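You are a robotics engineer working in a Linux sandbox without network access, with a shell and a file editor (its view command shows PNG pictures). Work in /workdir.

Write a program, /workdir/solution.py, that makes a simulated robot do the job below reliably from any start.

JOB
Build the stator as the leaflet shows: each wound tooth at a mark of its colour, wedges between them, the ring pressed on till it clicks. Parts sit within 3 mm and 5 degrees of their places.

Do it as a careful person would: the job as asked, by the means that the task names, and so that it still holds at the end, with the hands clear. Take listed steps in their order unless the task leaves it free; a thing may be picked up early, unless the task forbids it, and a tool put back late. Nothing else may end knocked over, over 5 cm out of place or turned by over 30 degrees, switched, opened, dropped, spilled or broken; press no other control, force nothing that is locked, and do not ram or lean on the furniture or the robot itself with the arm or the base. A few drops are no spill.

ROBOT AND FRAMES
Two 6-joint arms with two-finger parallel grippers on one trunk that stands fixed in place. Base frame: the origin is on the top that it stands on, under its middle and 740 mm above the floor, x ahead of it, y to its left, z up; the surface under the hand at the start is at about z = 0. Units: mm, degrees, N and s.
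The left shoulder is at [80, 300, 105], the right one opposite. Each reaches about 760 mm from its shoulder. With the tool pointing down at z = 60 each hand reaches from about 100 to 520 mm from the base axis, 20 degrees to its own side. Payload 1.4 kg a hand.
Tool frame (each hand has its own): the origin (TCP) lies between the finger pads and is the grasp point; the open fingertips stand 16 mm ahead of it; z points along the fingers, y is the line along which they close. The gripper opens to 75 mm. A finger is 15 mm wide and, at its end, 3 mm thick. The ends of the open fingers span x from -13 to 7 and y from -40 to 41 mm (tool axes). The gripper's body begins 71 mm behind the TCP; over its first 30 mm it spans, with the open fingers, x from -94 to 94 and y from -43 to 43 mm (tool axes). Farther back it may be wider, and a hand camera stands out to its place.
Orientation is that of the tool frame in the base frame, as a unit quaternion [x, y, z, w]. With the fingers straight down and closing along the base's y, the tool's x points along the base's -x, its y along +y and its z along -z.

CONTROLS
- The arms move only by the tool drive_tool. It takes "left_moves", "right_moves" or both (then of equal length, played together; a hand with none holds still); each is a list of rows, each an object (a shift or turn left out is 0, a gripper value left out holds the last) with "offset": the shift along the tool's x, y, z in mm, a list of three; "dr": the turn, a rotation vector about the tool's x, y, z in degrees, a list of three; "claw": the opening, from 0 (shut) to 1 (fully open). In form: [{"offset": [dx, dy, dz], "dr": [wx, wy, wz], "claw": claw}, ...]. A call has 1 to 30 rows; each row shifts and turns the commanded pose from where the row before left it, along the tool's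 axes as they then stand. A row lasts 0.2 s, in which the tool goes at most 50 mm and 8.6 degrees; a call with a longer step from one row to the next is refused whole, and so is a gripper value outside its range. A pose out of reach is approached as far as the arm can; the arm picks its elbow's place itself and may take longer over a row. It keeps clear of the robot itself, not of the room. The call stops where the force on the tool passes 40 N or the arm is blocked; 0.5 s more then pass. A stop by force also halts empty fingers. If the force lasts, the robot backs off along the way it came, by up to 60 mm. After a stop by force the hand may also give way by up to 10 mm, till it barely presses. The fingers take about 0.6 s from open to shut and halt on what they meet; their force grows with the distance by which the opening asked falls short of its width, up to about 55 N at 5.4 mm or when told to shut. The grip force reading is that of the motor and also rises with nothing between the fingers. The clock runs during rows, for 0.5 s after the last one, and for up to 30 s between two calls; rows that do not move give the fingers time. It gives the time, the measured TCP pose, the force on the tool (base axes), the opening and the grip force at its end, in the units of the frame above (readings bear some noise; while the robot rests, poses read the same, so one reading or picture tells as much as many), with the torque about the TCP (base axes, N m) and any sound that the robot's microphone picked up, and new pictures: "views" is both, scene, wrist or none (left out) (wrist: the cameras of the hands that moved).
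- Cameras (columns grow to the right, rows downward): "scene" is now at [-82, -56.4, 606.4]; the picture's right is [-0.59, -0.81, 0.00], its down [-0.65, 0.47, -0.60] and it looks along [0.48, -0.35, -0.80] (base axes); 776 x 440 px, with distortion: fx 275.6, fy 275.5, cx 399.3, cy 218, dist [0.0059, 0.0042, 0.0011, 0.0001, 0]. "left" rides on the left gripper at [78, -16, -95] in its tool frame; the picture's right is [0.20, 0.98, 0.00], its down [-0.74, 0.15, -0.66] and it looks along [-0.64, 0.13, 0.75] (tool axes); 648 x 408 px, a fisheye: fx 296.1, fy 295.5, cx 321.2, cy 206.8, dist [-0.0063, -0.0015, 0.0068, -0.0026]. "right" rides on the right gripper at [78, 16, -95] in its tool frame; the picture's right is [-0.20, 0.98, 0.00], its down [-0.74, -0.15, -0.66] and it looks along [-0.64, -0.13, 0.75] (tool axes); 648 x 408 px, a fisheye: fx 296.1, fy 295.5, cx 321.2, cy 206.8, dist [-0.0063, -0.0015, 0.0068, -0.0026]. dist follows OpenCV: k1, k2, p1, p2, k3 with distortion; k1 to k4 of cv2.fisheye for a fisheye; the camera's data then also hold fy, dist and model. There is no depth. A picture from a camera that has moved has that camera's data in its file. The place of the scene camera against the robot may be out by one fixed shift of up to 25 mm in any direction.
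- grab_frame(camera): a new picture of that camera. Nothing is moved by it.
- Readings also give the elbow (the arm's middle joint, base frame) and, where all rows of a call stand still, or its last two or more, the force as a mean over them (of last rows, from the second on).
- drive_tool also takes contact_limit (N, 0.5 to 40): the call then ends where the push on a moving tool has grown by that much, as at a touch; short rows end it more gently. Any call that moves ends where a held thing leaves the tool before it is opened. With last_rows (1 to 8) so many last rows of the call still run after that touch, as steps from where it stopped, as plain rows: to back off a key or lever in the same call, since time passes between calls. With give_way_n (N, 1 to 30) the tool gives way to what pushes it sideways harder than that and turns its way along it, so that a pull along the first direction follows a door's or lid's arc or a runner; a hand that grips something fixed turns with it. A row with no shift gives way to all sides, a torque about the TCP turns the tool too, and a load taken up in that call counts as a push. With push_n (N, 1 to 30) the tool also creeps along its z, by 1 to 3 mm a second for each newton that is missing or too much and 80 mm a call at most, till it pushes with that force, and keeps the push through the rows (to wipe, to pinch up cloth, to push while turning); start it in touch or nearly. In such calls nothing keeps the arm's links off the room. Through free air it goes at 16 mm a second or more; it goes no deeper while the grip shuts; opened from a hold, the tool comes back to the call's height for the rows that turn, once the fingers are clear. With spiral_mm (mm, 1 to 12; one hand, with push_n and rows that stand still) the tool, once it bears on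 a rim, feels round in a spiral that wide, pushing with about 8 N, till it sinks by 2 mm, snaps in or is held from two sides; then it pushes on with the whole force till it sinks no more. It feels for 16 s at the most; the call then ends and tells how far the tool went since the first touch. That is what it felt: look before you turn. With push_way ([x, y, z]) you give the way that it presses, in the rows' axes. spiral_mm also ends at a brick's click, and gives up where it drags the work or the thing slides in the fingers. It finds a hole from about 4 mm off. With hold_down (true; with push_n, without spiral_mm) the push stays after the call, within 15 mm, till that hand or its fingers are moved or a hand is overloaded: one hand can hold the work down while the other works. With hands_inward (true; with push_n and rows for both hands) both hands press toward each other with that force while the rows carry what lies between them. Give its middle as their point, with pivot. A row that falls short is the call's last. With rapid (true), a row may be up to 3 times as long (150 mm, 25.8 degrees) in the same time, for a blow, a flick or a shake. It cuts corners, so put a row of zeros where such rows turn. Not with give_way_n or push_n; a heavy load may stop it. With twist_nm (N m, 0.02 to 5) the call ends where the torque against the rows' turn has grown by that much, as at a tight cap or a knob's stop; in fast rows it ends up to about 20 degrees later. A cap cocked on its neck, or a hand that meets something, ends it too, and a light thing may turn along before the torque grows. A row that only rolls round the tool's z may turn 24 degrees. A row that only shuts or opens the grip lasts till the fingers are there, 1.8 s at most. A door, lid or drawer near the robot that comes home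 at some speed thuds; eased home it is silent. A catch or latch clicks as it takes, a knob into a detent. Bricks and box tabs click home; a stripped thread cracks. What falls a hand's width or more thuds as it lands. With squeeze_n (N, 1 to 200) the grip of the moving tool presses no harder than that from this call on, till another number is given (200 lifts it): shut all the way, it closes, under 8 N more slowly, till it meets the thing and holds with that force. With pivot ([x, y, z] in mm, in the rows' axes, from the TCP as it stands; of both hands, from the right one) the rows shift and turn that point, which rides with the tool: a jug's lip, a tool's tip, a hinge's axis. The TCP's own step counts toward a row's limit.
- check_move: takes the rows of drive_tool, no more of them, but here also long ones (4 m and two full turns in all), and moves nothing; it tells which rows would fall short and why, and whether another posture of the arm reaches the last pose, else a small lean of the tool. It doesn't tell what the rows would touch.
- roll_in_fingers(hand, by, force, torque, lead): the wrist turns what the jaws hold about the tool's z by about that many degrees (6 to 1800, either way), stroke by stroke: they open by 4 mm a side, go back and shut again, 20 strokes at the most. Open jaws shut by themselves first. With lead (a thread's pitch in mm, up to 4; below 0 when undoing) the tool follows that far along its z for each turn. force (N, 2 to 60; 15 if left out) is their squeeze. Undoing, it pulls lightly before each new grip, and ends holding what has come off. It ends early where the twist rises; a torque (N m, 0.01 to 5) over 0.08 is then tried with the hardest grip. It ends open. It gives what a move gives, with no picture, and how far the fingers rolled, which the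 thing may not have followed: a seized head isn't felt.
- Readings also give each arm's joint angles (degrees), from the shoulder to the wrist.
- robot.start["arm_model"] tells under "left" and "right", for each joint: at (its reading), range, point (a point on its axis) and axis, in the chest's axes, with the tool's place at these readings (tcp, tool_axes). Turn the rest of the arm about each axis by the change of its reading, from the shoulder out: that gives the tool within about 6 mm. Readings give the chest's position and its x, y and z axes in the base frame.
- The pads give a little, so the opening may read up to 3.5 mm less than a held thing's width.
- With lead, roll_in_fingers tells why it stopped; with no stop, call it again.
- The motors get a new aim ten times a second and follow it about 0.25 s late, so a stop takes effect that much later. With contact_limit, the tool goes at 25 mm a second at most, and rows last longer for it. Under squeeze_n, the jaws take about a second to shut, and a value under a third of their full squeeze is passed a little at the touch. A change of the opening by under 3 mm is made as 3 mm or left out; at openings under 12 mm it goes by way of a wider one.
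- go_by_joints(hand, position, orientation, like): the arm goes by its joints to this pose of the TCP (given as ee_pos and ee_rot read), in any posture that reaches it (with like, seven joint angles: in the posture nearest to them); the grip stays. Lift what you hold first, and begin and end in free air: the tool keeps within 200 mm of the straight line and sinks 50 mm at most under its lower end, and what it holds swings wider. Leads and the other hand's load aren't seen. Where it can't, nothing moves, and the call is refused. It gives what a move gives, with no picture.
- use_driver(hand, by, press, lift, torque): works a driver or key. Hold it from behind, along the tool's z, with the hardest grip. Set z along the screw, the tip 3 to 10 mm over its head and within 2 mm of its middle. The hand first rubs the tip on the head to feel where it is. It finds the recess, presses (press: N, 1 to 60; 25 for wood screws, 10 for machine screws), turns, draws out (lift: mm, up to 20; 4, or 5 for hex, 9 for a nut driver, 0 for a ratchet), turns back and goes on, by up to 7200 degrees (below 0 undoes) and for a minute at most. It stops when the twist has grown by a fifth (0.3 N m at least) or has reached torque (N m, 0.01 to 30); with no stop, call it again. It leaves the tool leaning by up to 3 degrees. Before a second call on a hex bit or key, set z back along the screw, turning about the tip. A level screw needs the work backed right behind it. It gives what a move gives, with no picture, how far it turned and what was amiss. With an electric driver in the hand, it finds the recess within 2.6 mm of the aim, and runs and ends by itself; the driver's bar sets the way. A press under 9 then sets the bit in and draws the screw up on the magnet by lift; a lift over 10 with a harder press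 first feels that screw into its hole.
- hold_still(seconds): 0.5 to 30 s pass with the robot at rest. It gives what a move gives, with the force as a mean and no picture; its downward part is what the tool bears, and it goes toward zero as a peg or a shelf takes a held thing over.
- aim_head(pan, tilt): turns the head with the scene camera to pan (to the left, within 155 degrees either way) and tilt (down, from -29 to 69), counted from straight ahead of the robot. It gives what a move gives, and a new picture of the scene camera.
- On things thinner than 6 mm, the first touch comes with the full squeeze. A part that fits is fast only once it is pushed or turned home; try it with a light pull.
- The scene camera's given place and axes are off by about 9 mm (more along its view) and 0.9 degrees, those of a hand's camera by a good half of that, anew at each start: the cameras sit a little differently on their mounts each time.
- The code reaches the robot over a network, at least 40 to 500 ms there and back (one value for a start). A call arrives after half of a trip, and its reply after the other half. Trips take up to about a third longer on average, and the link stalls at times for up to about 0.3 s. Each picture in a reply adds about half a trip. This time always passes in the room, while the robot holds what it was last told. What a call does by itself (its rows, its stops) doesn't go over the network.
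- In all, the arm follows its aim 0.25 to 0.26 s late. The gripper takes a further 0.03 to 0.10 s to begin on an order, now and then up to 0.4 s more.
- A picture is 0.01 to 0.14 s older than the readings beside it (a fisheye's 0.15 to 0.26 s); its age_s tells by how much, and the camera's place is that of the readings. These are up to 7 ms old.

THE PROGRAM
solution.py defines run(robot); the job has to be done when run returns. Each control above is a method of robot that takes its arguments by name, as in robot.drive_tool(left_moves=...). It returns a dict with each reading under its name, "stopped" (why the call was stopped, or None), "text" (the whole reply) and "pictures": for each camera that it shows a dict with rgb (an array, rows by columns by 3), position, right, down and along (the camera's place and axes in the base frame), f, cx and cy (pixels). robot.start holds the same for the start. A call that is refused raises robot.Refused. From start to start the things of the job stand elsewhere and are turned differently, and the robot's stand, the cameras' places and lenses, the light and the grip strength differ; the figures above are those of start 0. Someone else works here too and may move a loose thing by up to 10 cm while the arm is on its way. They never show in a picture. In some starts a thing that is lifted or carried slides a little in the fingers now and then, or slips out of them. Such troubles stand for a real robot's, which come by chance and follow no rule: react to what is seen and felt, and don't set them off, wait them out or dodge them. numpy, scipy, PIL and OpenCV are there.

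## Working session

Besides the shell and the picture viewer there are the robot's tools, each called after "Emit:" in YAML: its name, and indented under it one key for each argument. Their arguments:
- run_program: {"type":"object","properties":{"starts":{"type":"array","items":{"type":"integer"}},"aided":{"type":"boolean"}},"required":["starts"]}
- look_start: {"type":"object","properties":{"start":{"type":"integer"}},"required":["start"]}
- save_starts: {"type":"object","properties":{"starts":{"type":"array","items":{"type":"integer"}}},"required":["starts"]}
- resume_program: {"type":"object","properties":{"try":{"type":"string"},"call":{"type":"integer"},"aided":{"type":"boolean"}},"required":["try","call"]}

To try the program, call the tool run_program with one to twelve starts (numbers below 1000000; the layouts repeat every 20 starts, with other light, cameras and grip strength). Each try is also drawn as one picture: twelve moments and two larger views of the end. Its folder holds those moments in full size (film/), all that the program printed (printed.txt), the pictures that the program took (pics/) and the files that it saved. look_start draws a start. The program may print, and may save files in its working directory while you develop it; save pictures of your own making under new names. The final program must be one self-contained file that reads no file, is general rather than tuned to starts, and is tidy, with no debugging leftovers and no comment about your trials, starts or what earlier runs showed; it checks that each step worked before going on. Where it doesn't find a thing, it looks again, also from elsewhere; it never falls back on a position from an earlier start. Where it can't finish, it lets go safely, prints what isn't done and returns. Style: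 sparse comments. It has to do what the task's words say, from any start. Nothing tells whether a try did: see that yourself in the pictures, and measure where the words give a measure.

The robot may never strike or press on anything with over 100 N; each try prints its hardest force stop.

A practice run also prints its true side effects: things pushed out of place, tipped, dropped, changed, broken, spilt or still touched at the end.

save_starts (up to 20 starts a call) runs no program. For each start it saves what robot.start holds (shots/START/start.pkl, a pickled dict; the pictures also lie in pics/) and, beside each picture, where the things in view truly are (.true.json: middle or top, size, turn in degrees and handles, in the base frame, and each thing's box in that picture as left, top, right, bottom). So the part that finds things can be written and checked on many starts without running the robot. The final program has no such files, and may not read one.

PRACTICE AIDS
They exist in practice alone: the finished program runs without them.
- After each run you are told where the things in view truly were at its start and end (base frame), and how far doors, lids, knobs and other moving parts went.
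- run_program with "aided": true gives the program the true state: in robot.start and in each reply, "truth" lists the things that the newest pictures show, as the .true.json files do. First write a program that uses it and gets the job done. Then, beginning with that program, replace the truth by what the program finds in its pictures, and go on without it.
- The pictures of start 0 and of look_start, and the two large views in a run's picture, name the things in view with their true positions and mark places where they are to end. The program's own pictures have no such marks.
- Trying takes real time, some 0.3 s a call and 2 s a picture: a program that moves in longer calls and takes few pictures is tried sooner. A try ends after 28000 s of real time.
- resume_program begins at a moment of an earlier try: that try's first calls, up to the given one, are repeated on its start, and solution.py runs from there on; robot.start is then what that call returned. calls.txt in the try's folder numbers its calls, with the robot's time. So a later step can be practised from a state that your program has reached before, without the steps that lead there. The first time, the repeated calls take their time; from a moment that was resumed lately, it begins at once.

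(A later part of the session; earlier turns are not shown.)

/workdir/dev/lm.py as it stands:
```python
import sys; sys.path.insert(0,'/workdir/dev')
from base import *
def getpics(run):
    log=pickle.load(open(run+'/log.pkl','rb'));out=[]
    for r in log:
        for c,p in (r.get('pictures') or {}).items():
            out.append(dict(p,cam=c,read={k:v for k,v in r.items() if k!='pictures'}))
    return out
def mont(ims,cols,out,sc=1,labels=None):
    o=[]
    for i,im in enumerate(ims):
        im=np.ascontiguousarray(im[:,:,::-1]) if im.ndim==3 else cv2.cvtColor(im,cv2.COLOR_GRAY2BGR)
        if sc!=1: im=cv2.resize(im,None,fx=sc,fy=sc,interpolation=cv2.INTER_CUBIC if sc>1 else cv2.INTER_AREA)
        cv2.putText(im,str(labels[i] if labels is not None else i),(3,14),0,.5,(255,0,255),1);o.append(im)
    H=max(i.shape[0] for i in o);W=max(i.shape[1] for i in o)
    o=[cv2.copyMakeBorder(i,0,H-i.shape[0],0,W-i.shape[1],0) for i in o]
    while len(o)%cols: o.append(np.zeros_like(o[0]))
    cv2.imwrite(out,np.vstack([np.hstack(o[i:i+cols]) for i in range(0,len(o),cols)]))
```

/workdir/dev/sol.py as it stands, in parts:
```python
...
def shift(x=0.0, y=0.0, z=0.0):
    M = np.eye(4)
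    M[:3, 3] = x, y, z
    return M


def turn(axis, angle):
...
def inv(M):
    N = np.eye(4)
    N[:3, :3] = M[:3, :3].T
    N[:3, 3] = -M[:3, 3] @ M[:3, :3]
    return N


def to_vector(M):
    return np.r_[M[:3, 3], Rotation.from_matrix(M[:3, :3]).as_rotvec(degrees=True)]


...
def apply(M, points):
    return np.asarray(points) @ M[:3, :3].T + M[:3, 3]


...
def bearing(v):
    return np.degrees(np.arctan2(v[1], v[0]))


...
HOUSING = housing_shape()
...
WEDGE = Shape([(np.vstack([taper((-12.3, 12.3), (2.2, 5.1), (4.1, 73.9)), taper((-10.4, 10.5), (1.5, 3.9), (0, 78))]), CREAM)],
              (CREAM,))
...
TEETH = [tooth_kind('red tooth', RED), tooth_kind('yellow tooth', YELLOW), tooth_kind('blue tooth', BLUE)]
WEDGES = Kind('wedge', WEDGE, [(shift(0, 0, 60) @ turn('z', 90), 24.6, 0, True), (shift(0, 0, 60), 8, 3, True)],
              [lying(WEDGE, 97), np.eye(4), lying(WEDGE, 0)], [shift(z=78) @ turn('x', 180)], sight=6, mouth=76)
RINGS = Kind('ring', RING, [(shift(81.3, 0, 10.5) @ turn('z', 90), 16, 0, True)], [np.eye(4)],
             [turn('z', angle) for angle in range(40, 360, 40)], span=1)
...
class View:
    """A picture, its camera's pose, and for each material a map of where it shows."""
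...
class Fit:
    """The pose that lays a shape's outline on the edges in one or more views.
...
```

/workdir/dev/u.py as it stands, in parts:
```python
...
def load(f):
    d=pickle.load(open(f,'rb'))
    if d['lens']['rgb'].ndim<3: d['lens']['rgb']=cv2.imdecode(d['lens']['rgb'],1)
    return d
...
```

```bash
cd /workdir; sed -n 300,600p src/g_job.py; cat dev/build.py; cat dev/dbg.py; cat dev/res.py; cat dev/lg.sh; cat dev/fake.py
```

```text
        note('held', view, arm, fit, self)
        if fit.score > 0.3:
            arm.hold = inv(arm.pose) @ fit.pose
        return fit.score > 0.3

    def sight(self, arm):
        """Measures the held part and the housing in one picture; returns the housing's pose as the arm sees it."""
        view = arm.look()
        if not self.measure(arm, view):
            raise Trouble(f'the {arm.held.kind.name} cannot be made out in the fingers')
        others = self.stator() + [(arm.held.kind.shape, arm.pose @ arm.hold)]
        fit = Fit([(view, HOUSING)], self.housing, (5, 5, 5, 0.7, 0.7, 0.7), others)
        note('sight', view, arm, fit, self)
        return fit.pose if fit.score > 0.4 else self.housing

    def insert(self, arm, seat):
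        arm.hold = placing(arm, seat.kind, arm.hold, self.housing @ seat.pose)[1]
        entry = Entry(self, arm, seat)
        for each in self.arms:
            each.heard = ''
        arm.travel(entry.aim(entry.top))
        for _ in range(3):
            entry.sight()
            if {WEDGES: entry.wedge, RINGS: entry.ring}.get(seat.kind, entry.tooth)():
                break
            entry.slide(entry.top, 0, 15)
        else:
            raise Trouble(f'the {seat.kind.name} does not go in')
        self.release(arm, 6 if seat.kind is RINGS else 9)
        seat.filled = True
        if seat.kind is not RINGS:
            self.confirm(arm, seat)

    def release(self, arm, wider):
        arm.held = None
        arm.grip(arm.width + wider)
        arm.slide(arm.pose @ shift(z=-25), pivot=TIP)
        arm.rise()

    def examine(self, arm, seat):
        """The housing's pose as the arm sees it, and the pose of the seat's part against its place."""
        view = arm.look()
        housing = Fit([(view, HOUSING)], self.housing, (5, 5, 5, 0.7, 0.7, 0.7), self.stator())
        if housing.score > 0.5:
            self.frame.learn(arm, view, housing)
        place = housing.pose if housing.score > 0.4 else self.housing
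        others = [(HOUSING, place)] + self.stator(place, seat)
        fits = [Fit([(view, seat.kind.shape)], place @ shift(z=up) @ seat.pose, (1.5, 1.5, 5, 1.5, 1.5, 3), others, (5, 3, 2))
                for up in range(0, 57, 8)]
        fit = max(fits, key=lambda each: each.score)
        note('confirm', view, housing, fits, seat, self)
        return place, inv(place @ seat.pose) @ fit.pose if fit.score > 0.3 else None

    def confirm(self, arm, seat):
        """Sees that a part has gone home, and pushes it down if it has not."""
        for pushes in range(4):
            housing, error = self.examine(arm, seat)
            if error is None:
                arm.travel(self.viewpoint(arm, apply(self.housing @ seat.pose, seat.kind.crown), 0, 70))
                housing, error = self.examine(arm, seat)
            if error is None:
                seat.filled = False
                raise Trouble(f'the {seat.kind.name} is not in its place')
            height = apply(error, seat.kind.crown)[2] - seat.kind.crown[2]
            if height < 2.5:
                return
            self.push_down(arm, housing @ seat.pose @ error, seat.kind.crown, height)
        raise Trouble(f'the {seat.kind.name} does not go home')

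    def push_down(self, arm, M, crown, height):
        spot = shift(*apply(M, crown)) @ turn('z', bearing(M[:, 0]))
        ways = fingering(arm, [spot @ turn('z', yaw) for yaw in range(0, 360, 45)])
        if not ways:
            raise Trouble('a part is out of reach')
        tool = ways[0][1]
        arm.grip(0)
        arm.slide(shift(z=max(0, spot[2, 3] + 12 - arm.lowest(arm.pose)[2])) @ arm.pose, pivot=TIP)
        arm.slide(shift(z=20) @ tool, pivot=TIP)
        arm.slide(shift(z=5) @ tool, 10, TIP)
        arm.settle(shift(z=5) @ tool, TIP, 1.5)
        home = arm.joints(shift(z=-height) @ tool)
        for force in (0, 10, 0):
            press([arm], [home], force)
            note('pushed', height, (apply(tool, TIP) - apply(arm.pose, TIP)), arm.reply[arm.hand + '_ft_force'])
        arm.rise()
        arm.grip(50)

    def find_ring(self, arm):
        """The housing's pose as the arm sees it, and the ring's pose on it."""
        view, seat = arm.look(), self.steps[-1][0]
        housing = Fit([(view, HOUSING)], self.housing, (5, 5, 5, 0.7, 0.7, 0.7), self.stator())
        place = housing.pose if housing.score > 0.4 else self.housing
        others = [(HOUSING, place)] + self.stator(place, seat)
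        ring = Fit([(view, RING)], place @ seat.pose, (4, 4, 3, 2, 2, 0.1), others)
        note('ring', view, housing, ring, seat, self)
        return place, ring.pose if ring.score > 0.3 else None

    def press_ring(self, attempt):
        """Presses with both hands at opposite points, since one alone only tips the ring."""
        for arm in self.arms:
            if arm not in self.known:
                self.use(arm)
        for arm in self.arms:
            arm.park()
        ring, postures = self.housing @ self.steps[-1][0].pose, []
        choices = stances(self.arms, ring)
        for arm, tool in zip(self.arms, choices[attempt % len(choices)]):
            arm.travel(shift(z=20) @ tool, 40)
            place, seen = self.find_ring(arm)
            seen = place @ self.steps[-1][0].pose if seen is None else seen
            tool = shift(*apply(seen @ inv(ring) @ tool, TIP) - apply(tool, TIP)) @ tool
            arm.grip(0)
            arm.slide(shift(z=6) @ tool, 10, TIP)
            arm.settle(shift(z=5) @ tool, TIP, 1.5)
            postures.append(arm.joints(tool))
            note('stance', arm.hand, tilt(arm.pose @ DOWN), arm.q, apply(inv(seen) @ arm.pose, TIP))
        for force in (1, 4, 8, 12, 16, 20):
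            reply = press(self.arms, postures, force)
            note('press', force, *[np.r_[apply(arm.pose, TIP) - apply(arm.pose_at(q), TIP), reply[arm.hand + '_ft_force']] for arm, q in zip(self.arms, postures)], reply.get('heard'))
            if self.clicked or reply['stopped']:
                break
        if not reply['stopped']:
            press(self.arms, postures, 0)
        for arm in self.arms:
            arm.rise()
        for arm in self.arms[::-1]:
            arm.park()

    def put_down(self, arm, M):
        part = arm.held
        arm.hold = min((arm.hold @ twin for twin in part.kind.twins[:2]), key=lambda hold: (M @ inv(hold))[2, 2])
        arm.travel(arm.pose_at(arm.joints(shift(z=40) @ M @ inv(arm.hold))))
        self.measure(arm, arm.look())
        arm.slide(shift(z=6) @ M @ inv(arm.hold), 15)
        arm.slide(shift(z=-5) @ M @ inv(arm.hold), 5)
        part.pose, part.pocket = arm.pose @ arm.hold, None
        part.pose = shift(*part.pose[:2, 3]) @ turn('z', bearing(part.pose[:, 0]))
        self.loose.append(part)
        self.release(arm, 16)

    def let_go(self):
        """Leaves whatever a hand holds on the mat."""
        for arm in self.arms:
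            try:
                if arm.held:
                    for _, there in itertools.islice(self.stands(arm.held, arm, arm.hold), 1):
                        self.put_down(arm, there)
                if arm.held:
                    spot = np.r_[self.spots(arm.held)[0], 5]
                    M = shift(*spot - arm.lowest(arm.pose)) @ arm.pose
                    arm.travel(M)
            except Trouble as trouble:
                note('trouble', trouble, self)
            if arm.held:
                self.release(arm, 16)

    def fill(self, step):
        for _ in range(3 * len(step) + 5):
            seats = [seat for seat in step if not seat.filled]
            if not seats:
                return
            try:
                part, seat = self.choose(seats)
                arm, goal = self.take(part, seat, seats)
                if isinstance(goal, Seat):
                    self.insert(arm, goal)
                else:
                    self.put_down(arm, goal)
            except Trouble as trouble:
                note('trouble', trouble, self)
                self.lost = next((arm.pose[:3, 3] for arm in self.arms if not arm.parked), None)
                self.let_go()
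                self.survey()
        raise Trouble(f'not every {step[0].kind.name} is in place')

    def build(self):
        self.prepare()
        self.survey()
        for step in self.steps:
            self.fill(step)
        for attempt in range(3):
            if not self.clicked:
                self.press_ring(attempt)
        if not self.clicked:
            raise Trouble('the ring has not clicked')


class Entry:
    """Brings a held part into its seat. Heights are those of the part's nose."""

    def __init__(self, job, arm, seat):
        self.job, self.arm, self.seat, self.kind, self.housing = job, arm, seat, seat.kind, job.housing
        self.top, self.bottom = CLEAR - 4 + self.kind.nose[2], apply(seat.pose, self.kind.nose)[2]

    def sight(self):
        self.housing = self.job.sight(self.arm)

    def aim(self, height, outward=0.0):
        goal = self.housing @ self.seat.pose @ shift(outward, 0, height - self.bottom)
        return self.arm.pose_at(self.arm.joints(goal @ inv(self.arm.hold), apply(goal, self.kind.nose)))

    def slide(self, height, outward, speed):
        self.arm.slide(self.aim(height, outward), speed, apply(self.arm.hold, self.kind.nose))

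    def settle(self, height, outward, within, up=3.0):
        self.arm.settle(self.aim(height, outward), apply(self.arm.hold, self.kind.nose), within, up)

    def depth(self):
        note('down', self)
        return self.kind.mouth - apply(inv(self.housing) @ self.arm.pose @ self.arm.hold, self.kind.nose)[2]

    def deepest(self):
        """How low the nose can go before the fingers meet the stator."""
        fingers = apply(inv(self.arm.hold), hand_points(self.arm.width)[:200])[:, 2].min()
        return max(self.kind.mouth + 2 + self.kind.nose[2] - fingers, self.bottom)

    def feel(self):
        self.arm.drive(still(3), push_n=8, spiral_mm=4, push_way=(-self.arm.pose[2, :3]).tolist())
        self.arm.lag = np.zeros(6)

    def tooth(self):
        self.settle(self.top - 6, -1.5, 1.5, 5)
        self.slide(RIM + 8, 0.5, 15)
        self.settle(RIM + 7, 0.5, 1.5)
        self.sight()
        self.settle(RIM + 7, 0, 0.8, 4)
        self.slide(self.deepest(), 0, 6)
        if self.depth() < 7:
            self.feel()
        return self.depth() > 7

    def wedge(self):
        """The thin edge is lowered outside the teeth and slid in between them, which parts them."""
        self.slide(84, 16, 15)
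        self.settle(83, 16, 1.5)
        self.sight()
        self.settle(83, 16, 1.2, 4)
        self.slide(66.5, 16, 8)
        self.settle(66.5, 16, 3, 1.5)
        self.slide(66.5, -1, 6)
        self.slide(54, 0, 6)
        if self.depth() < 17:
            return False
        self.slide(self.deepest(), 0, 10)
        return self.depth() > 17

    def ring(self):
        self.settle(self.top - 5, 0, 1.0)
        self.sight()
        self.slide(71, 0, 10)
        self.sight()
        self.settle(69, 0, 0.8)
        self.slide(56, 0, 6)
        if self.depth() < 2:
            self.feel()
        return self.depth() > 2


def run(robot):
    job = Job(robot)
    try:
        job.build()
    except Trouble as trouble:
        print('Not done:', trouble)
    note('end', job)
    for arm in job.arms:
        arm.park()
import sys,glob
parts=[open(f).read() for f in sorted(glob.glob('/workdir/src/[a-z]_*.py'))]
src=''.join(parts)
open('/workdir/dev/sol.py','w').write(src)
for e in sys.argv[1:]: src+='\n\n'+open(f'/workdir/dev/{e}.py').read()
open('/workdir/solution.py','w').write(src)
compile(src,'solution.py','exec')
import pickle as _pk, time as _tm, traceback as _tb
np.set_printoptions(precision=1,suppress=True,linewidth=200)
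_LOG=[None]
def log(o):
    if _LOG[0] is None: _LOG[0]=open('log.txt','w')
    _LOG[0].write(o+'\n');_LOG[0].flush()
class Tap:
    def __init__(s,robot):
        s._r=robot;s.start=robot.start;s.n=0;s.truth=robot.start.get('truth');s.Refused=robot.Refused;s.t=0
    def __getattr__(s,name):
        f=getattr(s._r,name)
        def g(**k):
            s.n+=1;r=f(**k);s.t=r.get('time_s',s.t)
            if r.get('pictures') and 'truth' in r: s.truth=r['truth']
            extra=[l for l in r['text'].split('\n') if not l.startswith(('left_','right_','time_s','chest','head pan','left joints','right joints','truth')) and l.strip()]
            if extra and name in('drive_tool','hold_still'): log('   #%d %s'%(s.n,' | '.join(extra)[:300]))
            return r
        return g
_K=[0]
def keep(name,view,**data):
    lens={k:v for k,v in view.lens.items()};lens['rgb']=cv2.imencode('.png',lens['rgb'])[1]
    _pk.dump(dict(lens=lens,camera=view.camera,truth=ROB[0].truth,**data),open('v%03d_%s.pkl'%(_K[0],name),'wb'))
def paint(view,bodies,others=(),sc=2):
    im=cv2.resize((255*(view.rgb/255.)**.75).astype(np.uint8),None,fx=sc,fy=sc,interpolation=cv2.INTER_CUBIC)
    for k,(sh,M) in enumerate(bodies):
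        P,uv,n,w=view.edges(sh,M,list(others)+[b for j,b in enumerate(bodies) if j!=k],2)
        if not len(P): continue
        u=view.pixels(apply(M,P));e=((u-uv)*n).sum(1)
        for a,ww,ee in zip(u,w,e): cv2.circle(im,tuple(np.round((a+.5)*sc-.5).astype(int)),1,(0,255,255) if ww>.3 and abs(ee)<1 else (255,0,255),-1)
    return im
def snap(name,view,bodies,others=()):
    _K[0]+=1;cv2.imwrite('s%03d_%s.jpg'%(_K[0],name),paint(view,bodies,others)[:,:,::-1],[1,85])
def near(robot,M,word=''):
    L=[t for t in robot.truth or [] if word in t['name']]
    if not L: return None
    t=min(L,key=lambda t:np.linalg.norm(np.array(t['centre'][:2])-M[:2,3]));return t
ROB=[None];T0=_tm.time()
def f1(v): return '['+' '.join('%.1f'%x for x in np.ravel(v))+']'
def judge(job):
    T=ROB[0].truth or []
    te=[t for t in T if 'tooth' in t['name'] and np.linalg.norm(np.array(t['centre'][:2])-job.housing[:2,3])<80]
    if len(te)<9: return 'teeth in %d'%len(te)
    P=np.array([t['centre'] for t in te]);c=P[:,:2].mean(0);an=np.arctan2(*(P[:,:2]-c).T[::-1]);y0=np.degrees(np.angle(np.exp(9j*an).mean()))/9
    o=''
    for word,off,r0,z0 in(('tooth',0,58.8,42),('wedge',20,57.4,47)):
        E=[]
        for t in T:
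            if word not in t['name']: continue
            d=np.array(t['centre'][:2])-c;a=bearing(d);n=round((a-y0-off)/40)*40+y0+off
            e=apply(turn('z',-n),[*d,t['centre'][2]])-[r0,0,z0];E.append([*e,(t['yaw']-n+180)%360-180,t['tilt'] if np.isscalar(t['tilt']) else 0])
        E=np.array(E);o+=' %s min %s max %s'%(word,f1(E.min(0)),f1(E.max(0)))
    return o
def note(tag,*a):
    rb=ROB[0];o=''
    if rb is None: return
    if tag=='inspect':
        view,part,worth,M=a;o='%.2f'%worth
        if M is not None:
            o+=' %s yaw %.0f tilt %.0f moved %.0f'%(f1(M[:3,3]),bearing(M[:,0]),tilt(M),apart(M,part.pose));snap(tag,view,[(part.kind.shape,M)])
        else: snap(tag,view,[])
    elif tag=='rack':
        view,part,fit,fits,shape=a;o='%.2f %s wedge %s'%(fit.score,f1(to_vector(fit.pose)),' '.join('%.2f/%d'%(f.score,f.count) for f in fits));snap(tag,view,[(shape,fit.pose)])
    elif tag=='plan':
        part,pick,goal,job=a;o='%s %s %s w%.0f cost %.1f roll %.0f tilt %.0f -> %s'%(part.kind.name,f1(part.middle[:2]),pick.arm.hand,pick.width,pick.cost,pick.arm.solve(pick.tool)[5],tilt(pick.tool@DOWN),'seat %.0f'%bearing(goal.pose[:,0]) if isinstance(goal,Seat) else 'table '+f1(goal[:2,3]))
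    elif tag=='grip':
        arm,pick=a;o='w %.1f off %s'%(arm.width,f1(to_vector(inv(pick.tool)@arm.pose)[:3]))
    elif tag=='held':
        view,arm,held,job=a;d=to_vector(inv(arm.pose@arm.hold)@held.pose);job._h='%.2f dhold %s'%(held.score,f1(d))
        if held.score<.5 or np.abs(d).max()>6:
            snap(tag,view,[(arm.held.kind.shape,held.pose)]);keep(tag,view,held=held.pose,housing=job.housing,tool=arm.pose,hold=arm.hold,width=arm.width,kind=arm.held.kind.name,filled=[[s.filled for s in st] for st in job.steps]);o=job._h
        else: return
    elif tag=='sight':
        view,arm,housing,job=a;o='%s H %.2f dH %s'%(job._h,housing.score,f1(to_vector(inv(job.housing)@housing.pose)[:3]));snap(tag,view,[(arm.held.kind.shape,arm.pose@arm.hold),(HOUSING,housing.pose)],job.stator(housing.pose))
    elif tag=='down':
        E,=a;arm,seat=E.arm,E.seat;e=inv(E.housing@seat.pose)@arm.pose@arm.hold;d=seat.kind.mouth-apply(seat.pose@e,seat.kind.nose)[2]
        o='depth %.1f of %.1f nose %s rot %s F %s'%(d,seat.kind.mouth-E.deepest(),f1((apply(e,seat.kind.nose)-seat.kind.nose)[:2]),f1(to_vector(e)[3:]),f1(arm.reply[arm.hand+'_ft_force']))
        if getattr(E,'_o',0)==o: return
        E._o=o
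    elif tag=='confirm':
        view,H,fits,seat,job=a;b=max(fits,key=lambda f:f.score);o='%.2f %s at %s'%(H.score,' '.join('%.0f'%(100*f.score) for f in fits),f1(to_vector(inv(H.pose@seat.pose)@b.pose)));snap(tag,view,[(seat.kind.shape,b.pose),(HOUSING,H.pose)],job.stator(H.pose,seat));keep(tag,view,housing=H.pose,seat=seat.pose,filled=[[s.filled for s in st] for st in job.steps])
        save(job)
        t=near(rb,job.housing@seat.pose,seat.kind.name.split()[0])
        if t and np.linalg.norm(np.array(t['centre'][:2])-(job.housing@seat.pose)[:2,3])<22: o+=' TRUE z %s dyaw %.0f tilt %s'%(t['centre'][2],(t['yaw']-bearing((job.housing@seat.pose)[:,0])+180)%360-180,t['tilt'])
    elif tag=='ring':
        view,H,ring,seat,job=a;o='%.2f %.2f at %s dH %s'%(H.score,ring.score,f1(to_vector(inv(H.pose@seat.pose)@ring.pose)),f1(to_vector(inv(job.housing)@H.pose)[:3]));snap(tag,view,[(RING,ring.pose),(HOUSING,H.pose)],job.stator(H.pose,seat));keep(tag,view,housing=H.pose,ring=ring.pose)
    elif tag in('survey','search'):
        job,view=a;o=' '.join('%s%s%s'%(p.kind.name[:3],f1(p.middle[:2]),'' if tilt(p.pose)<30 else 'L') for p in job.loose if p.pocket is None)+' rack %s'%(job.rack is not None and f1(job.rack[:2,3]))+(' state '+f1(job.frame.state) if tag=='survey' else '')
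        snap(tag,view,job.bodies());keep(tag,view,housing=job.housing,filled=[[s.filled for s in st] for st in job.steps],pockets=job.pockets);save(job)
    elif tag=='trouble':
        t,job=a;o=str(t)+' @'+' '.join(f1(x.pose[:3,3]) for x in job.arms if not x.parked)
        for x in job.arms:
            if not x.parked: v=x.look();snap(tag,v,[]);keep(tag,v,housing=job.housing,tool=x.pose,width=x.width,filled=[[s.filled for s in st] for st in job.steps])
    elif tag=='stiff':
        arms,r=a
        for x in arms:
            J=np.array([to_vector(shift(*-x.pose[:3,3])@x.pose_at(x.q+d/100)@inv(x.pose)@shift(*x.pose[:3,3])) for d in np.eye(6)])*100
            tau=-(np.degrees(J[:,:3])@np.array(r[x.hand+'_ft_force'])/1000+J[:,3:]@np.array(r[x.hand+'_ft_torque']))
            o+='\n      lag %s tau %s'%(f1(x.lag),np.array2string(tau,precision=2))
    elif tag=='end':
        job,=a
        if job.frame: rb.grab_frame(camera='scene');o='filled %s clicked %s t %.0f '%([sum(s.filled for s in st) for st in job.steps],job.clicked,rb.t)+judge(job)
    else: o=' '.join(f1(x) if isinstance(x,(np.ndarray,list)) and len(x) and not isinstance(x[0],str) else '%.2f'%x if isinstance(x,float) else str(x) for x in a)
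    log('#%d s%d %.0fs %s %s'%(rb.n,_K[0],_tm.time()-T0,tag,o))
def save(job):
    K=TEETH+[WEDGES,RINGS]
    _pk.dump(dict(state=job.frame.state,cov=job.frame.covariance,rack=job.rack,free=np.packbits(job.free),mat=np.packbits(job.mat),heading=job.heading,known=[a.hand for a in job.known],pockets=job.pockets,
      loose=[(K.index(p.kind),p.pose,p.pocket) for p in job.loose],filled=[[s.filled for s in st] for st in job.steps],
      arms=[(a.mount,a.aloft,a.parked,a.lag) for a in job.arms]),open('state_%d.pkl'%ROB[0].n,'wb'))
def restore(robot,path):
    K=TEETH+[WEDGES,RINGS];d=_pk.load(open(path,'rb'))
    st=dict(robot.start);pics={}
    for h in('left','right'): pics[h]=robot.grab_frame(camera=h)['pictures'][h]
    st['pictures']=pics;robot.start=st
    job=Job(robot);job.frame=Frame(job.arms,np.eye(4));job.frame.state,job.frame.covariance=d['state'],d['cov']
    for k,(a,v) in enumerate(zip(job.arms,d['arms'])): a.mount,a.aloft,a.parked,a.lag=v;a.aloft=a.aloft is True or a.parked;a.offsets=d['state'][6*k:6*k+6]
    job.rack,job.pockets=d['rack'],d['pockets'];job.known=[a for a in job.arms if a.hand in d['known']]
    job.free=d['free'] if d['free'].ndim==2 else np.unpackbits(d['free'])[:GROUND[...,0].size].reshape(GROUND.shape[:2])>0
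    job.mat=np.unpackbits(d['mat'])[:GROUND[...,0].size].reshape(GROUND.shape[:2])>0 if 'mat' in d else job.free;job.heading=d.get('heading',None if job.rack is None else job.rack[:3,0])
    job.loose=[Part(K[k],M,p) for k,M,p in d['loose']]
    for st,f in zip(job.steps,d['filled']):
        for s,x in zip(st,f): s.filled=x
    return job
_run=run
def run(robot):
    ROB[0]=Tap(robot)
    try: _run(ROB[0])
    except Exception: log(_tb.format_exc());print('crash')
def run(robot):
    ROB[0]=Tap(robot);job=restore(ROB[0],open('/workdir/dev/RES').read().strip())
    job.prepare=lambda:None
    global Job
    Job=lambda robot:job
    try: _run(ROB[0])
    except Exception: log(_tb.format_exc());print('crash')
#!/bin/bash
# brief digest of the logs of a run number
for d in /workdir/runs/$1_start*; do echo "== $(basename $d)"; grep -aE "trouble|end filled|Error|File|pushed|   #|search|table|press|ring " $d/log.txt | cut -c1-${2:-170} | head -${3:-40}; done
from u import *
class FA(Arm):
    def __init__(s,h): s.hand=h;s.base=BASE[h];s.offsets=np.zeros(6);s.lag=np.zeros(6);s.held=s.hold=None;s.width=40;s.aloft=s.parked=True;s.q=PARKED.copy()
    def possible(s,path): return True
def fakejob(path):
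    K=TEETH+[WEDGES,RINGS];d=pickle.load(open(path,'rb'))
    import sol;A=sol.Arm;sol.Arm=lambda r,h:FA(h);job=Job(None);sol.Arm=A
    job.frame=Frame(job.arms,np.eye(4));job.frame.state=d['state'];job.known=list(job.arms)
    for k,a in enumerate(job.arms): a.offsets=d['state'][6*k:6*k+6]
    job.rack,job.pockets,job.heading=d['rack'],d['pockets'],d['heading']
    job.free,job.mat=[np.unpackbits(d[k])[:GROUND[...,0].size].reshape(GROUND.shape[:2])>0 for k in('free','mat')]
    job.loose=[Part(K[k],M,p) for k,M,p in d['loose']]
    for st,f in zip(job.steps,d['filled']):
        for s,x in zip(st,f): s.filled=x
    job.use=lambda arm:arm
    return job
```

```bash
cd /workdir; grep -aE "confirm|down " runs/032_start40/log.txt | tail -20 | cut -c1-190; grep -a "end filled" runs/032_start40/log.txt
```

```text
#345 s58 441s down depth 24.7 of 48.4 nose [-1.5 0.6] rot [-0.1 0.5 0.1] F [-3.1 -0.9 -1.1]
#346 s58 442s down depth 46.2 of 48.4 nose [1.6 -1.5] rot [-0.1 -0.1 0.0] F [0.6 1.0 1.3]
#349 s59 445s confirm 0.79 100 100 29 25 23 21 19 20 at [-0.5 -0.1 0.2 0.2 -0.5 -0.5] TRUE z 47.0 dyaw 1 tilt 0
#367 s62 467s down depth 20.6 of 49.4 nose [0.9 -0.8] rot [0.1 -0.3 -0.4] F [1.9 0.9 0.7]
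#368 s62 469s down depth 50.9 of 49.4 nose [-2.5 0.6] rot [0.1 0.4 0.6] F [0.3 0.3 0.2]
#371 s63 472s confirm 0.90 90 89 31 33 21 23 23 26 at [-0.4 -0.4 0.7 0.5 -0.4 0.2] TRUE z 47.0 dyaw 0 tilt 0
#411 s66 504s down depth 22.9 of 51.7 nose [-0.5 0.4] rot [0.1 -0.3 0.1] F [1.0 -0.3 1.3]
#412 s66 506s down depth 51.0 of 51.7 nose [-1.3 0.5] rot [0.2 0.4 0.2] F [0.4 0.1 1.3]
#415 s67 509s confirm 0.98 78 77 48 40 41 38 32 29 at [0.3 -0.4 1.8 -0.6 0.6 -0.7] TRUE z 47.0 dyaw -0 tilt 0
#438 s70 538s down depth 22.6 of 52.5 nose [0.3 0.6] rot [0.2 0.1 -0.1] F [0.3 -0.2 1.0]
#439 s70 540s down depth 52.4 of 52.5 nose [-0.6 1.0] rot [0.3 -0.1 -0.2] F [0.5 0.3 1.4]
#442 s71 543s confirm 0.98 92 83 40 38 43 36 34 36 at [0.3 -0.8 -2.0 -0.4 0.5 -0.7] TRUE z 47.0 dyaw -0 tilt 0
#459 s74 562s down depth 0.8 of 49.1 nose [10.9 -0.9] rot [-1.2 -0.8 -0.2] F [0.2 -0.4 17.8]
#468 s76 573s down depth 18.5 of 48.6 nose [0.2 -0.3] rot [-0.1 0.5 0.3] F [0.1 -0.4 -0.6]
#469 s76 575s down depth 50.5 of 48.6 nose [-3.4 0.1] rot [0.3 0.2 -0.2] F [0.8 -0.7 2.5]
#472 s77 579s confirm 0.94 89 88 56 47 47 48 53 50 at [-0.9 -0.9 2.0 0.1 -0.9 1.9]
#486 s80 597s down depth 22.1 of 52.5 nose [0.4 1.2] rot [0.0 -0.1 -0.1] F [-0.1 -1.2 1.0]
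#487 s80 599s down depth 53.8 of 52.5 nose [-2.9 -0.4] rot [0.2 0.4 -0.3] F [-0.6 0.4 0.5]
#490 s81 602s confirm 0.91 95 95 18 17 18 18 21 24 at [0.2 -0.0 -0.3 0.1 0.3 0.5]
#512 s85 637s down depth 6.8 of 4.4 nose [0.1 -0.2] rot [0.2 -0.0 -0.2] F [1.2 -0.3 3.6]
#534 s87 672s end filled [3, 3, 3, 9, 1] clicked True t 708  tooth min [-1.2 -0.5 0.0 0.2 0.0] max [0.3 0.5 0.0 3.2 0.0] wedge min [-0.6 -1.0 0.0 -0.8 0.0] max [3.0 0.6 0.0 1.2 0.0]
```

```bash
cd /workdir; grep -aE "confirm|down " runs/032_start40/log.txt | tail -32 | head -13| cut -c1-190; ls runs/032_start40 | grep -vE "^(s|v)[0-9]" | head -50
```

```text
#238 s39 320s confirm 0.85 77 78 68 32 28 26 23 17 at [-0.5 0.3 -0.7 0.0 0.3 0.0] TRUE z 42.0 dyaw 1 tilt 0
#254 s42 339s down depth 17.1 of 16.9 nose [0.8 -0.8] rot [-0.1 0.0 -0.1] F [0.7 -0.9 -1.4]
#257 s43 342s confirm 0.96 78 78 31 31 31 27 30 23 at [-0.6 -0.6 -0.4 0.2 0.3 1.5] TRUE z 42.0 dyaw 3 tilt 0
#274 s46 362s down depth 20.0 of 49.1 nose [-0.2 1.6] rot [0.2 0.1 -0.3] F [1.6 -0.6 1.3]
#275 s46 364s down depth 50.3 of 49.1 nose [-1.7 -0.4] rot [0.2 0.1 0.2] F [0.6 -0.4 1.3]
#278 s47 367s confirm 0.95 83 85 43 45 40 42 34 29 at [1.2 -0.6 1.7 0.7 1.0 0.9] TRUE z 47.0 dyaw 1 tilt 0
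#297 s50 386s down depth 20.8 of 50.9 nose [-0.5 0.7] rot [0.2 0.3 0.3] F [3.1 0.9 1.1]
#298 s50 388s down depth 52.4 of 50.9 nose [1.6 0.5] rot [-0.0 -0.3 -0.4] F [1.7 -0.2 3.3]
#301 s51 391s confirm 0.93 100 100 20 18 18 19 20 18 at [0.4 -0.1 0.3 0.2 0.5 0.8] TRUE z 47.0 dyaw 2 tilt 0
#318 s54 409s down depth 21.2 of 48.5 nose [-0.6 0.1] rot [-0.3 0.4 -0.1] F [-0.2 0.7 0.9]
#319 s54 411s down depth 48.7 of 48.5 nose [-0.1 0.1] rot [-0.1 -0.2 0.5] F [1.9 0.4 0.6]
#322 s55 414s confirm 0.92 91 91 32 27 24 24 35 31 at [0.2 -0.1 -0.2 -0.1 0.2 -0.5] TRUE z 47.0 dyaw -0 tilt 0
#345 s58 441s down depth 24.7 of 48.4 nose [-1.5 0.6] rot [-0.1 0.5 0.1] F [-3.1 -0.9 -1.1]
calls.txt
film
film.png
log.txt
pics
printed.txt
solution.py
state_122.pkl
state_146.pkl
state_196.pkl
state_217.pkl
state_23.pkl
state_238.pkl
state_257.pkl
state_278.pkl
state_301.pkl
state_322.pkl
state_349.pkl
state_371.pkl
state_415.pkl
state_442.pkl
state_45.pkl
state_472.pkl
state_490.pkl
state_51.pkl
state_77.pkl
state_99.pkl
```

```bash
cd /workdir; export OMP_NUM_THREADS=1; cat dev/u.py; cat > dev/wr.py <<'E'
from u import *
import glob,sys
for f in sorted(glob.glob(sys.argv[1]+'/v*_confirm.pkl'))[8:]+sorted(glob.glob(sys.argv[1]+'/v*_ring.pkl')):
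    d=pickle.load(open(f,'rb'));T=d['truth']
    te=np.array([t['centre'] for t in T if 'tooth' in t['name']])
    if len(te)<9: print(f[-16:],'few');continue
    c=te[:,:2].mean(0)
    print(f[-16:],c.round(1),' '.join('%s:%.1f'%(t['name'].split()[-1],np.linalg.norm(np.array(t['centre'][:2])-c)) for t in T if 'wedge' in t['name'] and np.linalg.norm(np.array(t['centre'][:2])-c)<70))
E
cd dev; python wr.py ../runs/032_start40
```

```text
import sys,glob,pickle,json,time,os
sys.path.insert(0,'/workdir/dev')
import sol
sol.note=lambda *a:None
from sol import *
from lm import mont
np.set_printoptions(precision=2,suppress=True,linewidth=200)
def shot(s): return pickle.load(open(f'/workdir/shots/{s}/start.pkl','rb'))
def last(k=1): return sorted(glob.glob('/workdir/runs/*'))[-k]
def load(f):
    d=pickle.load(open(f,'rb'))
    if d['lens']['rgb'].ndim<3: d['lens']['rgb']=cv2.imdecode(d['lens']['rgb'],1)
    return d
def crop(v,P,r=60,out=600,g=.7):
    u=v.pixels(P);A=np.float32([[2*r/out,0,u[0]-r],[0,2*r/out,u[1]-r]])
    im=cv2.warpAffine(v.rgb,A,(out,out),flags=cv2.INTER_CUBIC+cv2.WARP_INVERSE_MAP)
    return (255*np.clip(im/255,0,1)**g).astype(np.uint8),lambda Q:(v.pixels(Q)-u+r)*out/2/r
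v043_confirm.pkl [ 355.  -259.6] 
v047_confirm.pkl [ 355.  -259.6] wedge:60.6
v051_confirm.pkl [ 354.9 -259.7] wedge:60.4 wedge:58.9
v055_confirm.pkl [ 354.8 -259.7] wedge:60.3 wedge:58.2 wedge:58.8
v059_confirm.pkl [ 354.8 -259.7] wedge:57.2 wedge:60.3 wedge:58.2 wedge:58.8
v063_confirm.pkl [ 354.7 -259.8] wedge:57.3 wedge:60.2 wedge:58.1 wedge:57.1 wedge:58.7
v067_confirm.pkl [ 354.7 -259.8] wedge:59.7 wedge:57.3 wedge:60.2 wedge:58.1 wedge:57.1 wedge:58.7
v071_confirm.pkl [ 354.8 -259.9] wedge:59.8 wedge:57.1 wedge:57.2 wedge:60.2 wedge:58.0 wedge:57.0 wedge:58.7
v077_confirm.pkl [ 354.9 -259.9] wedge:59.8 wedge:58.0 wedge:57.1 wedge:60.3 wedge:58.0 wedge:56.9 wedge:58.7
v081_confirm.pkl [ 354.9 -259.9] wedge:59.8 wedge:58.0 wedge:57.1 wedge:60.3 wedge:58.0 wedge:56.9 wedge:58.7
40/v086_ring.pkl [ 355.  -259.9] wedge:59.7 wedge:58.1 wedge:57.0 wedge:60.4 wedge:58.0 wedge:56.8 wedge:58.8
40/v087_ring.pkl [ 355.  -259.9] wedge:59.7 wedge:58.1 wedge:57.0 wedge:60.4 wedge:58.0 wedge:56.8 wedge:58.8
```

```bash
cd /workdir/dev; export OMP_NUM_THREADS=1; cat > wr2.py <<'E'
from u import *
import glob,sys
K=TEETH+[WEDGES,RINGS]
steps=[[turn('z', 40 * k) @ shift(58.2, 0, 8) for k in range(first, 9, 3)] for first in range(3)]+[[turn('z', 20 + 40 * k) @ shift(57.4, 0, 8) for k in range(9)]]
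for f in sorted(glob.glob('../runs/03*_start*/v*_confirm.pkl')):
    d=load(f);T=d['truth']
    if abs(np.linalg.norm(d['seat'][:2,3])-57.4)>.1: continue
    te=np.array([t['centre'] for t in T if 'tooth' in t['name']])
    if len(te)<9: continue
    c=te[:,:2].mean(0);H=d['housing'];an=bearing((H@d['seat'])[:,0])
    W=[np.array(t['centre'][:2])-c for t in T if 'wedge' in t['name']]
    W=[w for w in W if np.linalg.norm(w)<70 and abs((bearing(w)-an+180)%360-180)<10]
    if not W: continue
    v=View(d['lens'],d['camera'])
    others=[(HOUSING,H)]+[(K[i].shape,H@M) for i,st in enumerate(steps) for M,fl in zip(st,d['filled'][i]) if fl and not np.allclose(M,d['seat'])]
    o=''
    for sp in ((1.5,1.5,5,1.5,1.5,3),(4,1.5,.05,.05,.05,3),(4,1.5,.3,.3,.3,3)):
        fit=Fit([(v,WEDGE)],H@d['seat'],sp,others,(5,3,2));e=to_vector(inv(H@d['seat'])@fit.pose)
        m=apply(inv(H@d['seat'])@fit.pose,(0,0,39))
        o+=' | %.2f %5.1f z%5.1f'%(fit.score,m[0],e[2])
    print(f[8:24],'true %5.1f'%(np.linalg.norm(W[0])-57.4),o, 'cam',apply(inv(H@d['seat']),v.camera[:3,3]).round())
E
python wr2.py
```

```text
032_start40/v047 true   3.2  | 0.83   2.0 z  0.6 | 1.00   2.7 z -0.0 | 1.00   2.7 z -0.0 cam [-11. -75. 200.]
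032_start40/v051 true   1.5  | 1.00   0.7 z  0.3 | 1.00   1.1 z  0.0 | 1.00   1.1 z  0.0 cam [-12. -73. 200.]
032_start40/v055 true   0.8  | 0.91   0.3 z -0.2 | 0.91   0.4 z -0.0 | 0.90   0.4 z -0.0 cam [-12. -73. 200.]
032_start40/v059 true  -0.2  | 1.00  -0.8 z  0.2 | 1.00  -1.1 z  0.0 | 1.00  -1.1 z  0.0 cam [-14. -73. 203.]
032_start40/v063 true  -0.3  | 0.90  -0.7 z  0.7 | 0.96  -0.7 z -0.0 | 0.96  -0.7 z -0.0 cam [-14. -73. 200.]
032_start40/v067 true   2.3  | 0.78   0.7 z  1.8 | 0.78   2.2 z  0.0 | 0.76   2.2 z  0.0 cam [-72.  14. 201.]
032_start40/v071 true  -0.3  | 0.92   0.6 z -2.0 | 0.75  -0.3 z -0.0 | 0.75  -0.3 z -0.0 cam [-67.  13. 202.]
032_start45/v072 true  -2.8  | 0.99  -1.7 z  0.4 | 0.99  -2.1 z -0.0 | 0.99  -2.1 z -0.0 cam [-18. -86. 209.]
032_start45/v086 true   1.2  | 0.98   1.0 z -0.5 | 0.98   1.4 z -0.0 | 0.98   1.4 z -0.0 cam [ 18.  83. 209.]
032_start45/v090 true  -0.2  | 0.99   0.0 z  0.4 | 0.99   0.1 z  0.0 | 0.99   0.1 z  0.0 cam [-18. -87. 212.]
032_start45/v094 true   0.6  | 0.99   0.1 z -0.5 | 0.99   0.2 z -0.0 | 0.99   0.2 z -0.0 cam [ 20.  80. 208.]
032_start45/v124 true  -1.9  | 0.92  -1.3 z  1.4 | 0.88  -2.1 z  0.0 | 0.88  -2.1 z  0.0 cam [ 16. -54. 243.]
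032_start45/v129 true  -0.6  | 1.00  -0.3 z -0.6 | 1.00  -0.6 z -0.0 | 1.00  -0.6 z -0.0 cam [-23. -62. 225.]
032_start54/v042 true   2.9  | 0.87   1.7 z  0.5 | 0.87   2.5 z -0.0 | 0.87   2.5 z -0.0 cam [-19. -82. 205.]
032_start54/v046 true  -0.7  | 0.98  -0.7 z  0.4 | 0.97  -1.1 z  0.0 | 0.97  -1.1 z  0.0 cam [ 21.  88. 205.]
032_start54/v050 true  -0.1  | 1.00  -0.1 z -0.3 | 1.00  -0.2 z  0.0 | 1.00  -0.2 z  0.0 cam [-20. -85. 206.]
032_start54/v054 true   1.2  | 0.99   1.0 z -0.1 | 0.99   1.2 z  0.0 | 0.99   1.2 z  0.0 cam [ 21. 106. 190.]
032_start54/v058 true  -4.3  | 0.36  -2.8 z  0.1 | 0.96  -4.3 z  0.0 | 0.96  -4.3 z  0.1 cam [ -21. -105.  190.]
032_start54/v066 true  -0.1  | 0.95  -0.1 z  0.2 | 0.95  -0.1 z  0.0 | 0.95  -0.1 z  0.0 cam [-20. -40. 224.]
032_start54/v070 true  -0.5  | 1.00  -0.5 z  0.4 | 1.00  -0.8 z  0.0 | 1.00  -0.8 z  0.0 cam [ 20. 106. 187.]
```

```bash
cd /workdir; ls start0/pics; ls shots/0 shots/0/pics 2>/dev/null; python - <<'E'
import json,glob
f=glob.glob('/workdir/shots/0/pics/*scene*.true.json')[0]
d=json.load(open(f));print(type(d), len(d)); print(json.dumps(d)[:900])
E
```

```text
000_left.json
000_left.png
000_right.json
000_right.png
000_scene.json
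000_scene.png
shots/0:
pics
start.pkl

shots/0/pics:
000_left.json
000_left.png
000_left.true.json
000_right.json
000_right.png
000_right.true.json
000_scene.json
000_scene.png
000_scene.true.json
<class 'dict'> 2
{"time_s": 0.0, "things": [{"name": "red wound tooth", "centre": [407.0, -120.0, 34.0], "size": [39.0, 38.0, 68.0], "yaw": 8.0, "tilt": 0, "foot_top_z": [0.0, 68.0], "box": [296, 198, 319, 225]}, {"name": "yellow wound tooth", "centre": [345.0, 137.0, 34.0], "size": [39.0, 38.0, 68.0], "yaw": 0.0, "tilt": 0, "foot_top_z": [0.0, 68.0], "box": [188, 272, 224, 301]}, {"name": "blue wound tooth", "centre": [396.0, -17.0, 34.0], "size": [39.0, 38.0, 68.0], "yaw": 3.0, "tilt": 0, "foot_top_z": [0.0, 68.0], "box": [256, 220, 283, 249]}, {"name": "red wound tooth", "centre": [147.0, -78.0, 34.0], "size": [39.0, 38.0, 68.0], "yaw": -19.0, "tilt": 0, "foot_top_z": [0.0, 68.0], "box": [331, 289, 353, 316]}, {"name": "yellow wound tooth", "centre": [262.0, 113.0, 34.0], "size": [39.0, 38.0, 68.0], "yaw": 30.0, "tilt": 0, "foot_top_z": [0.0, 68.0], "box": [212, 296, 249, 326]}, {"name": "blue wound t
```

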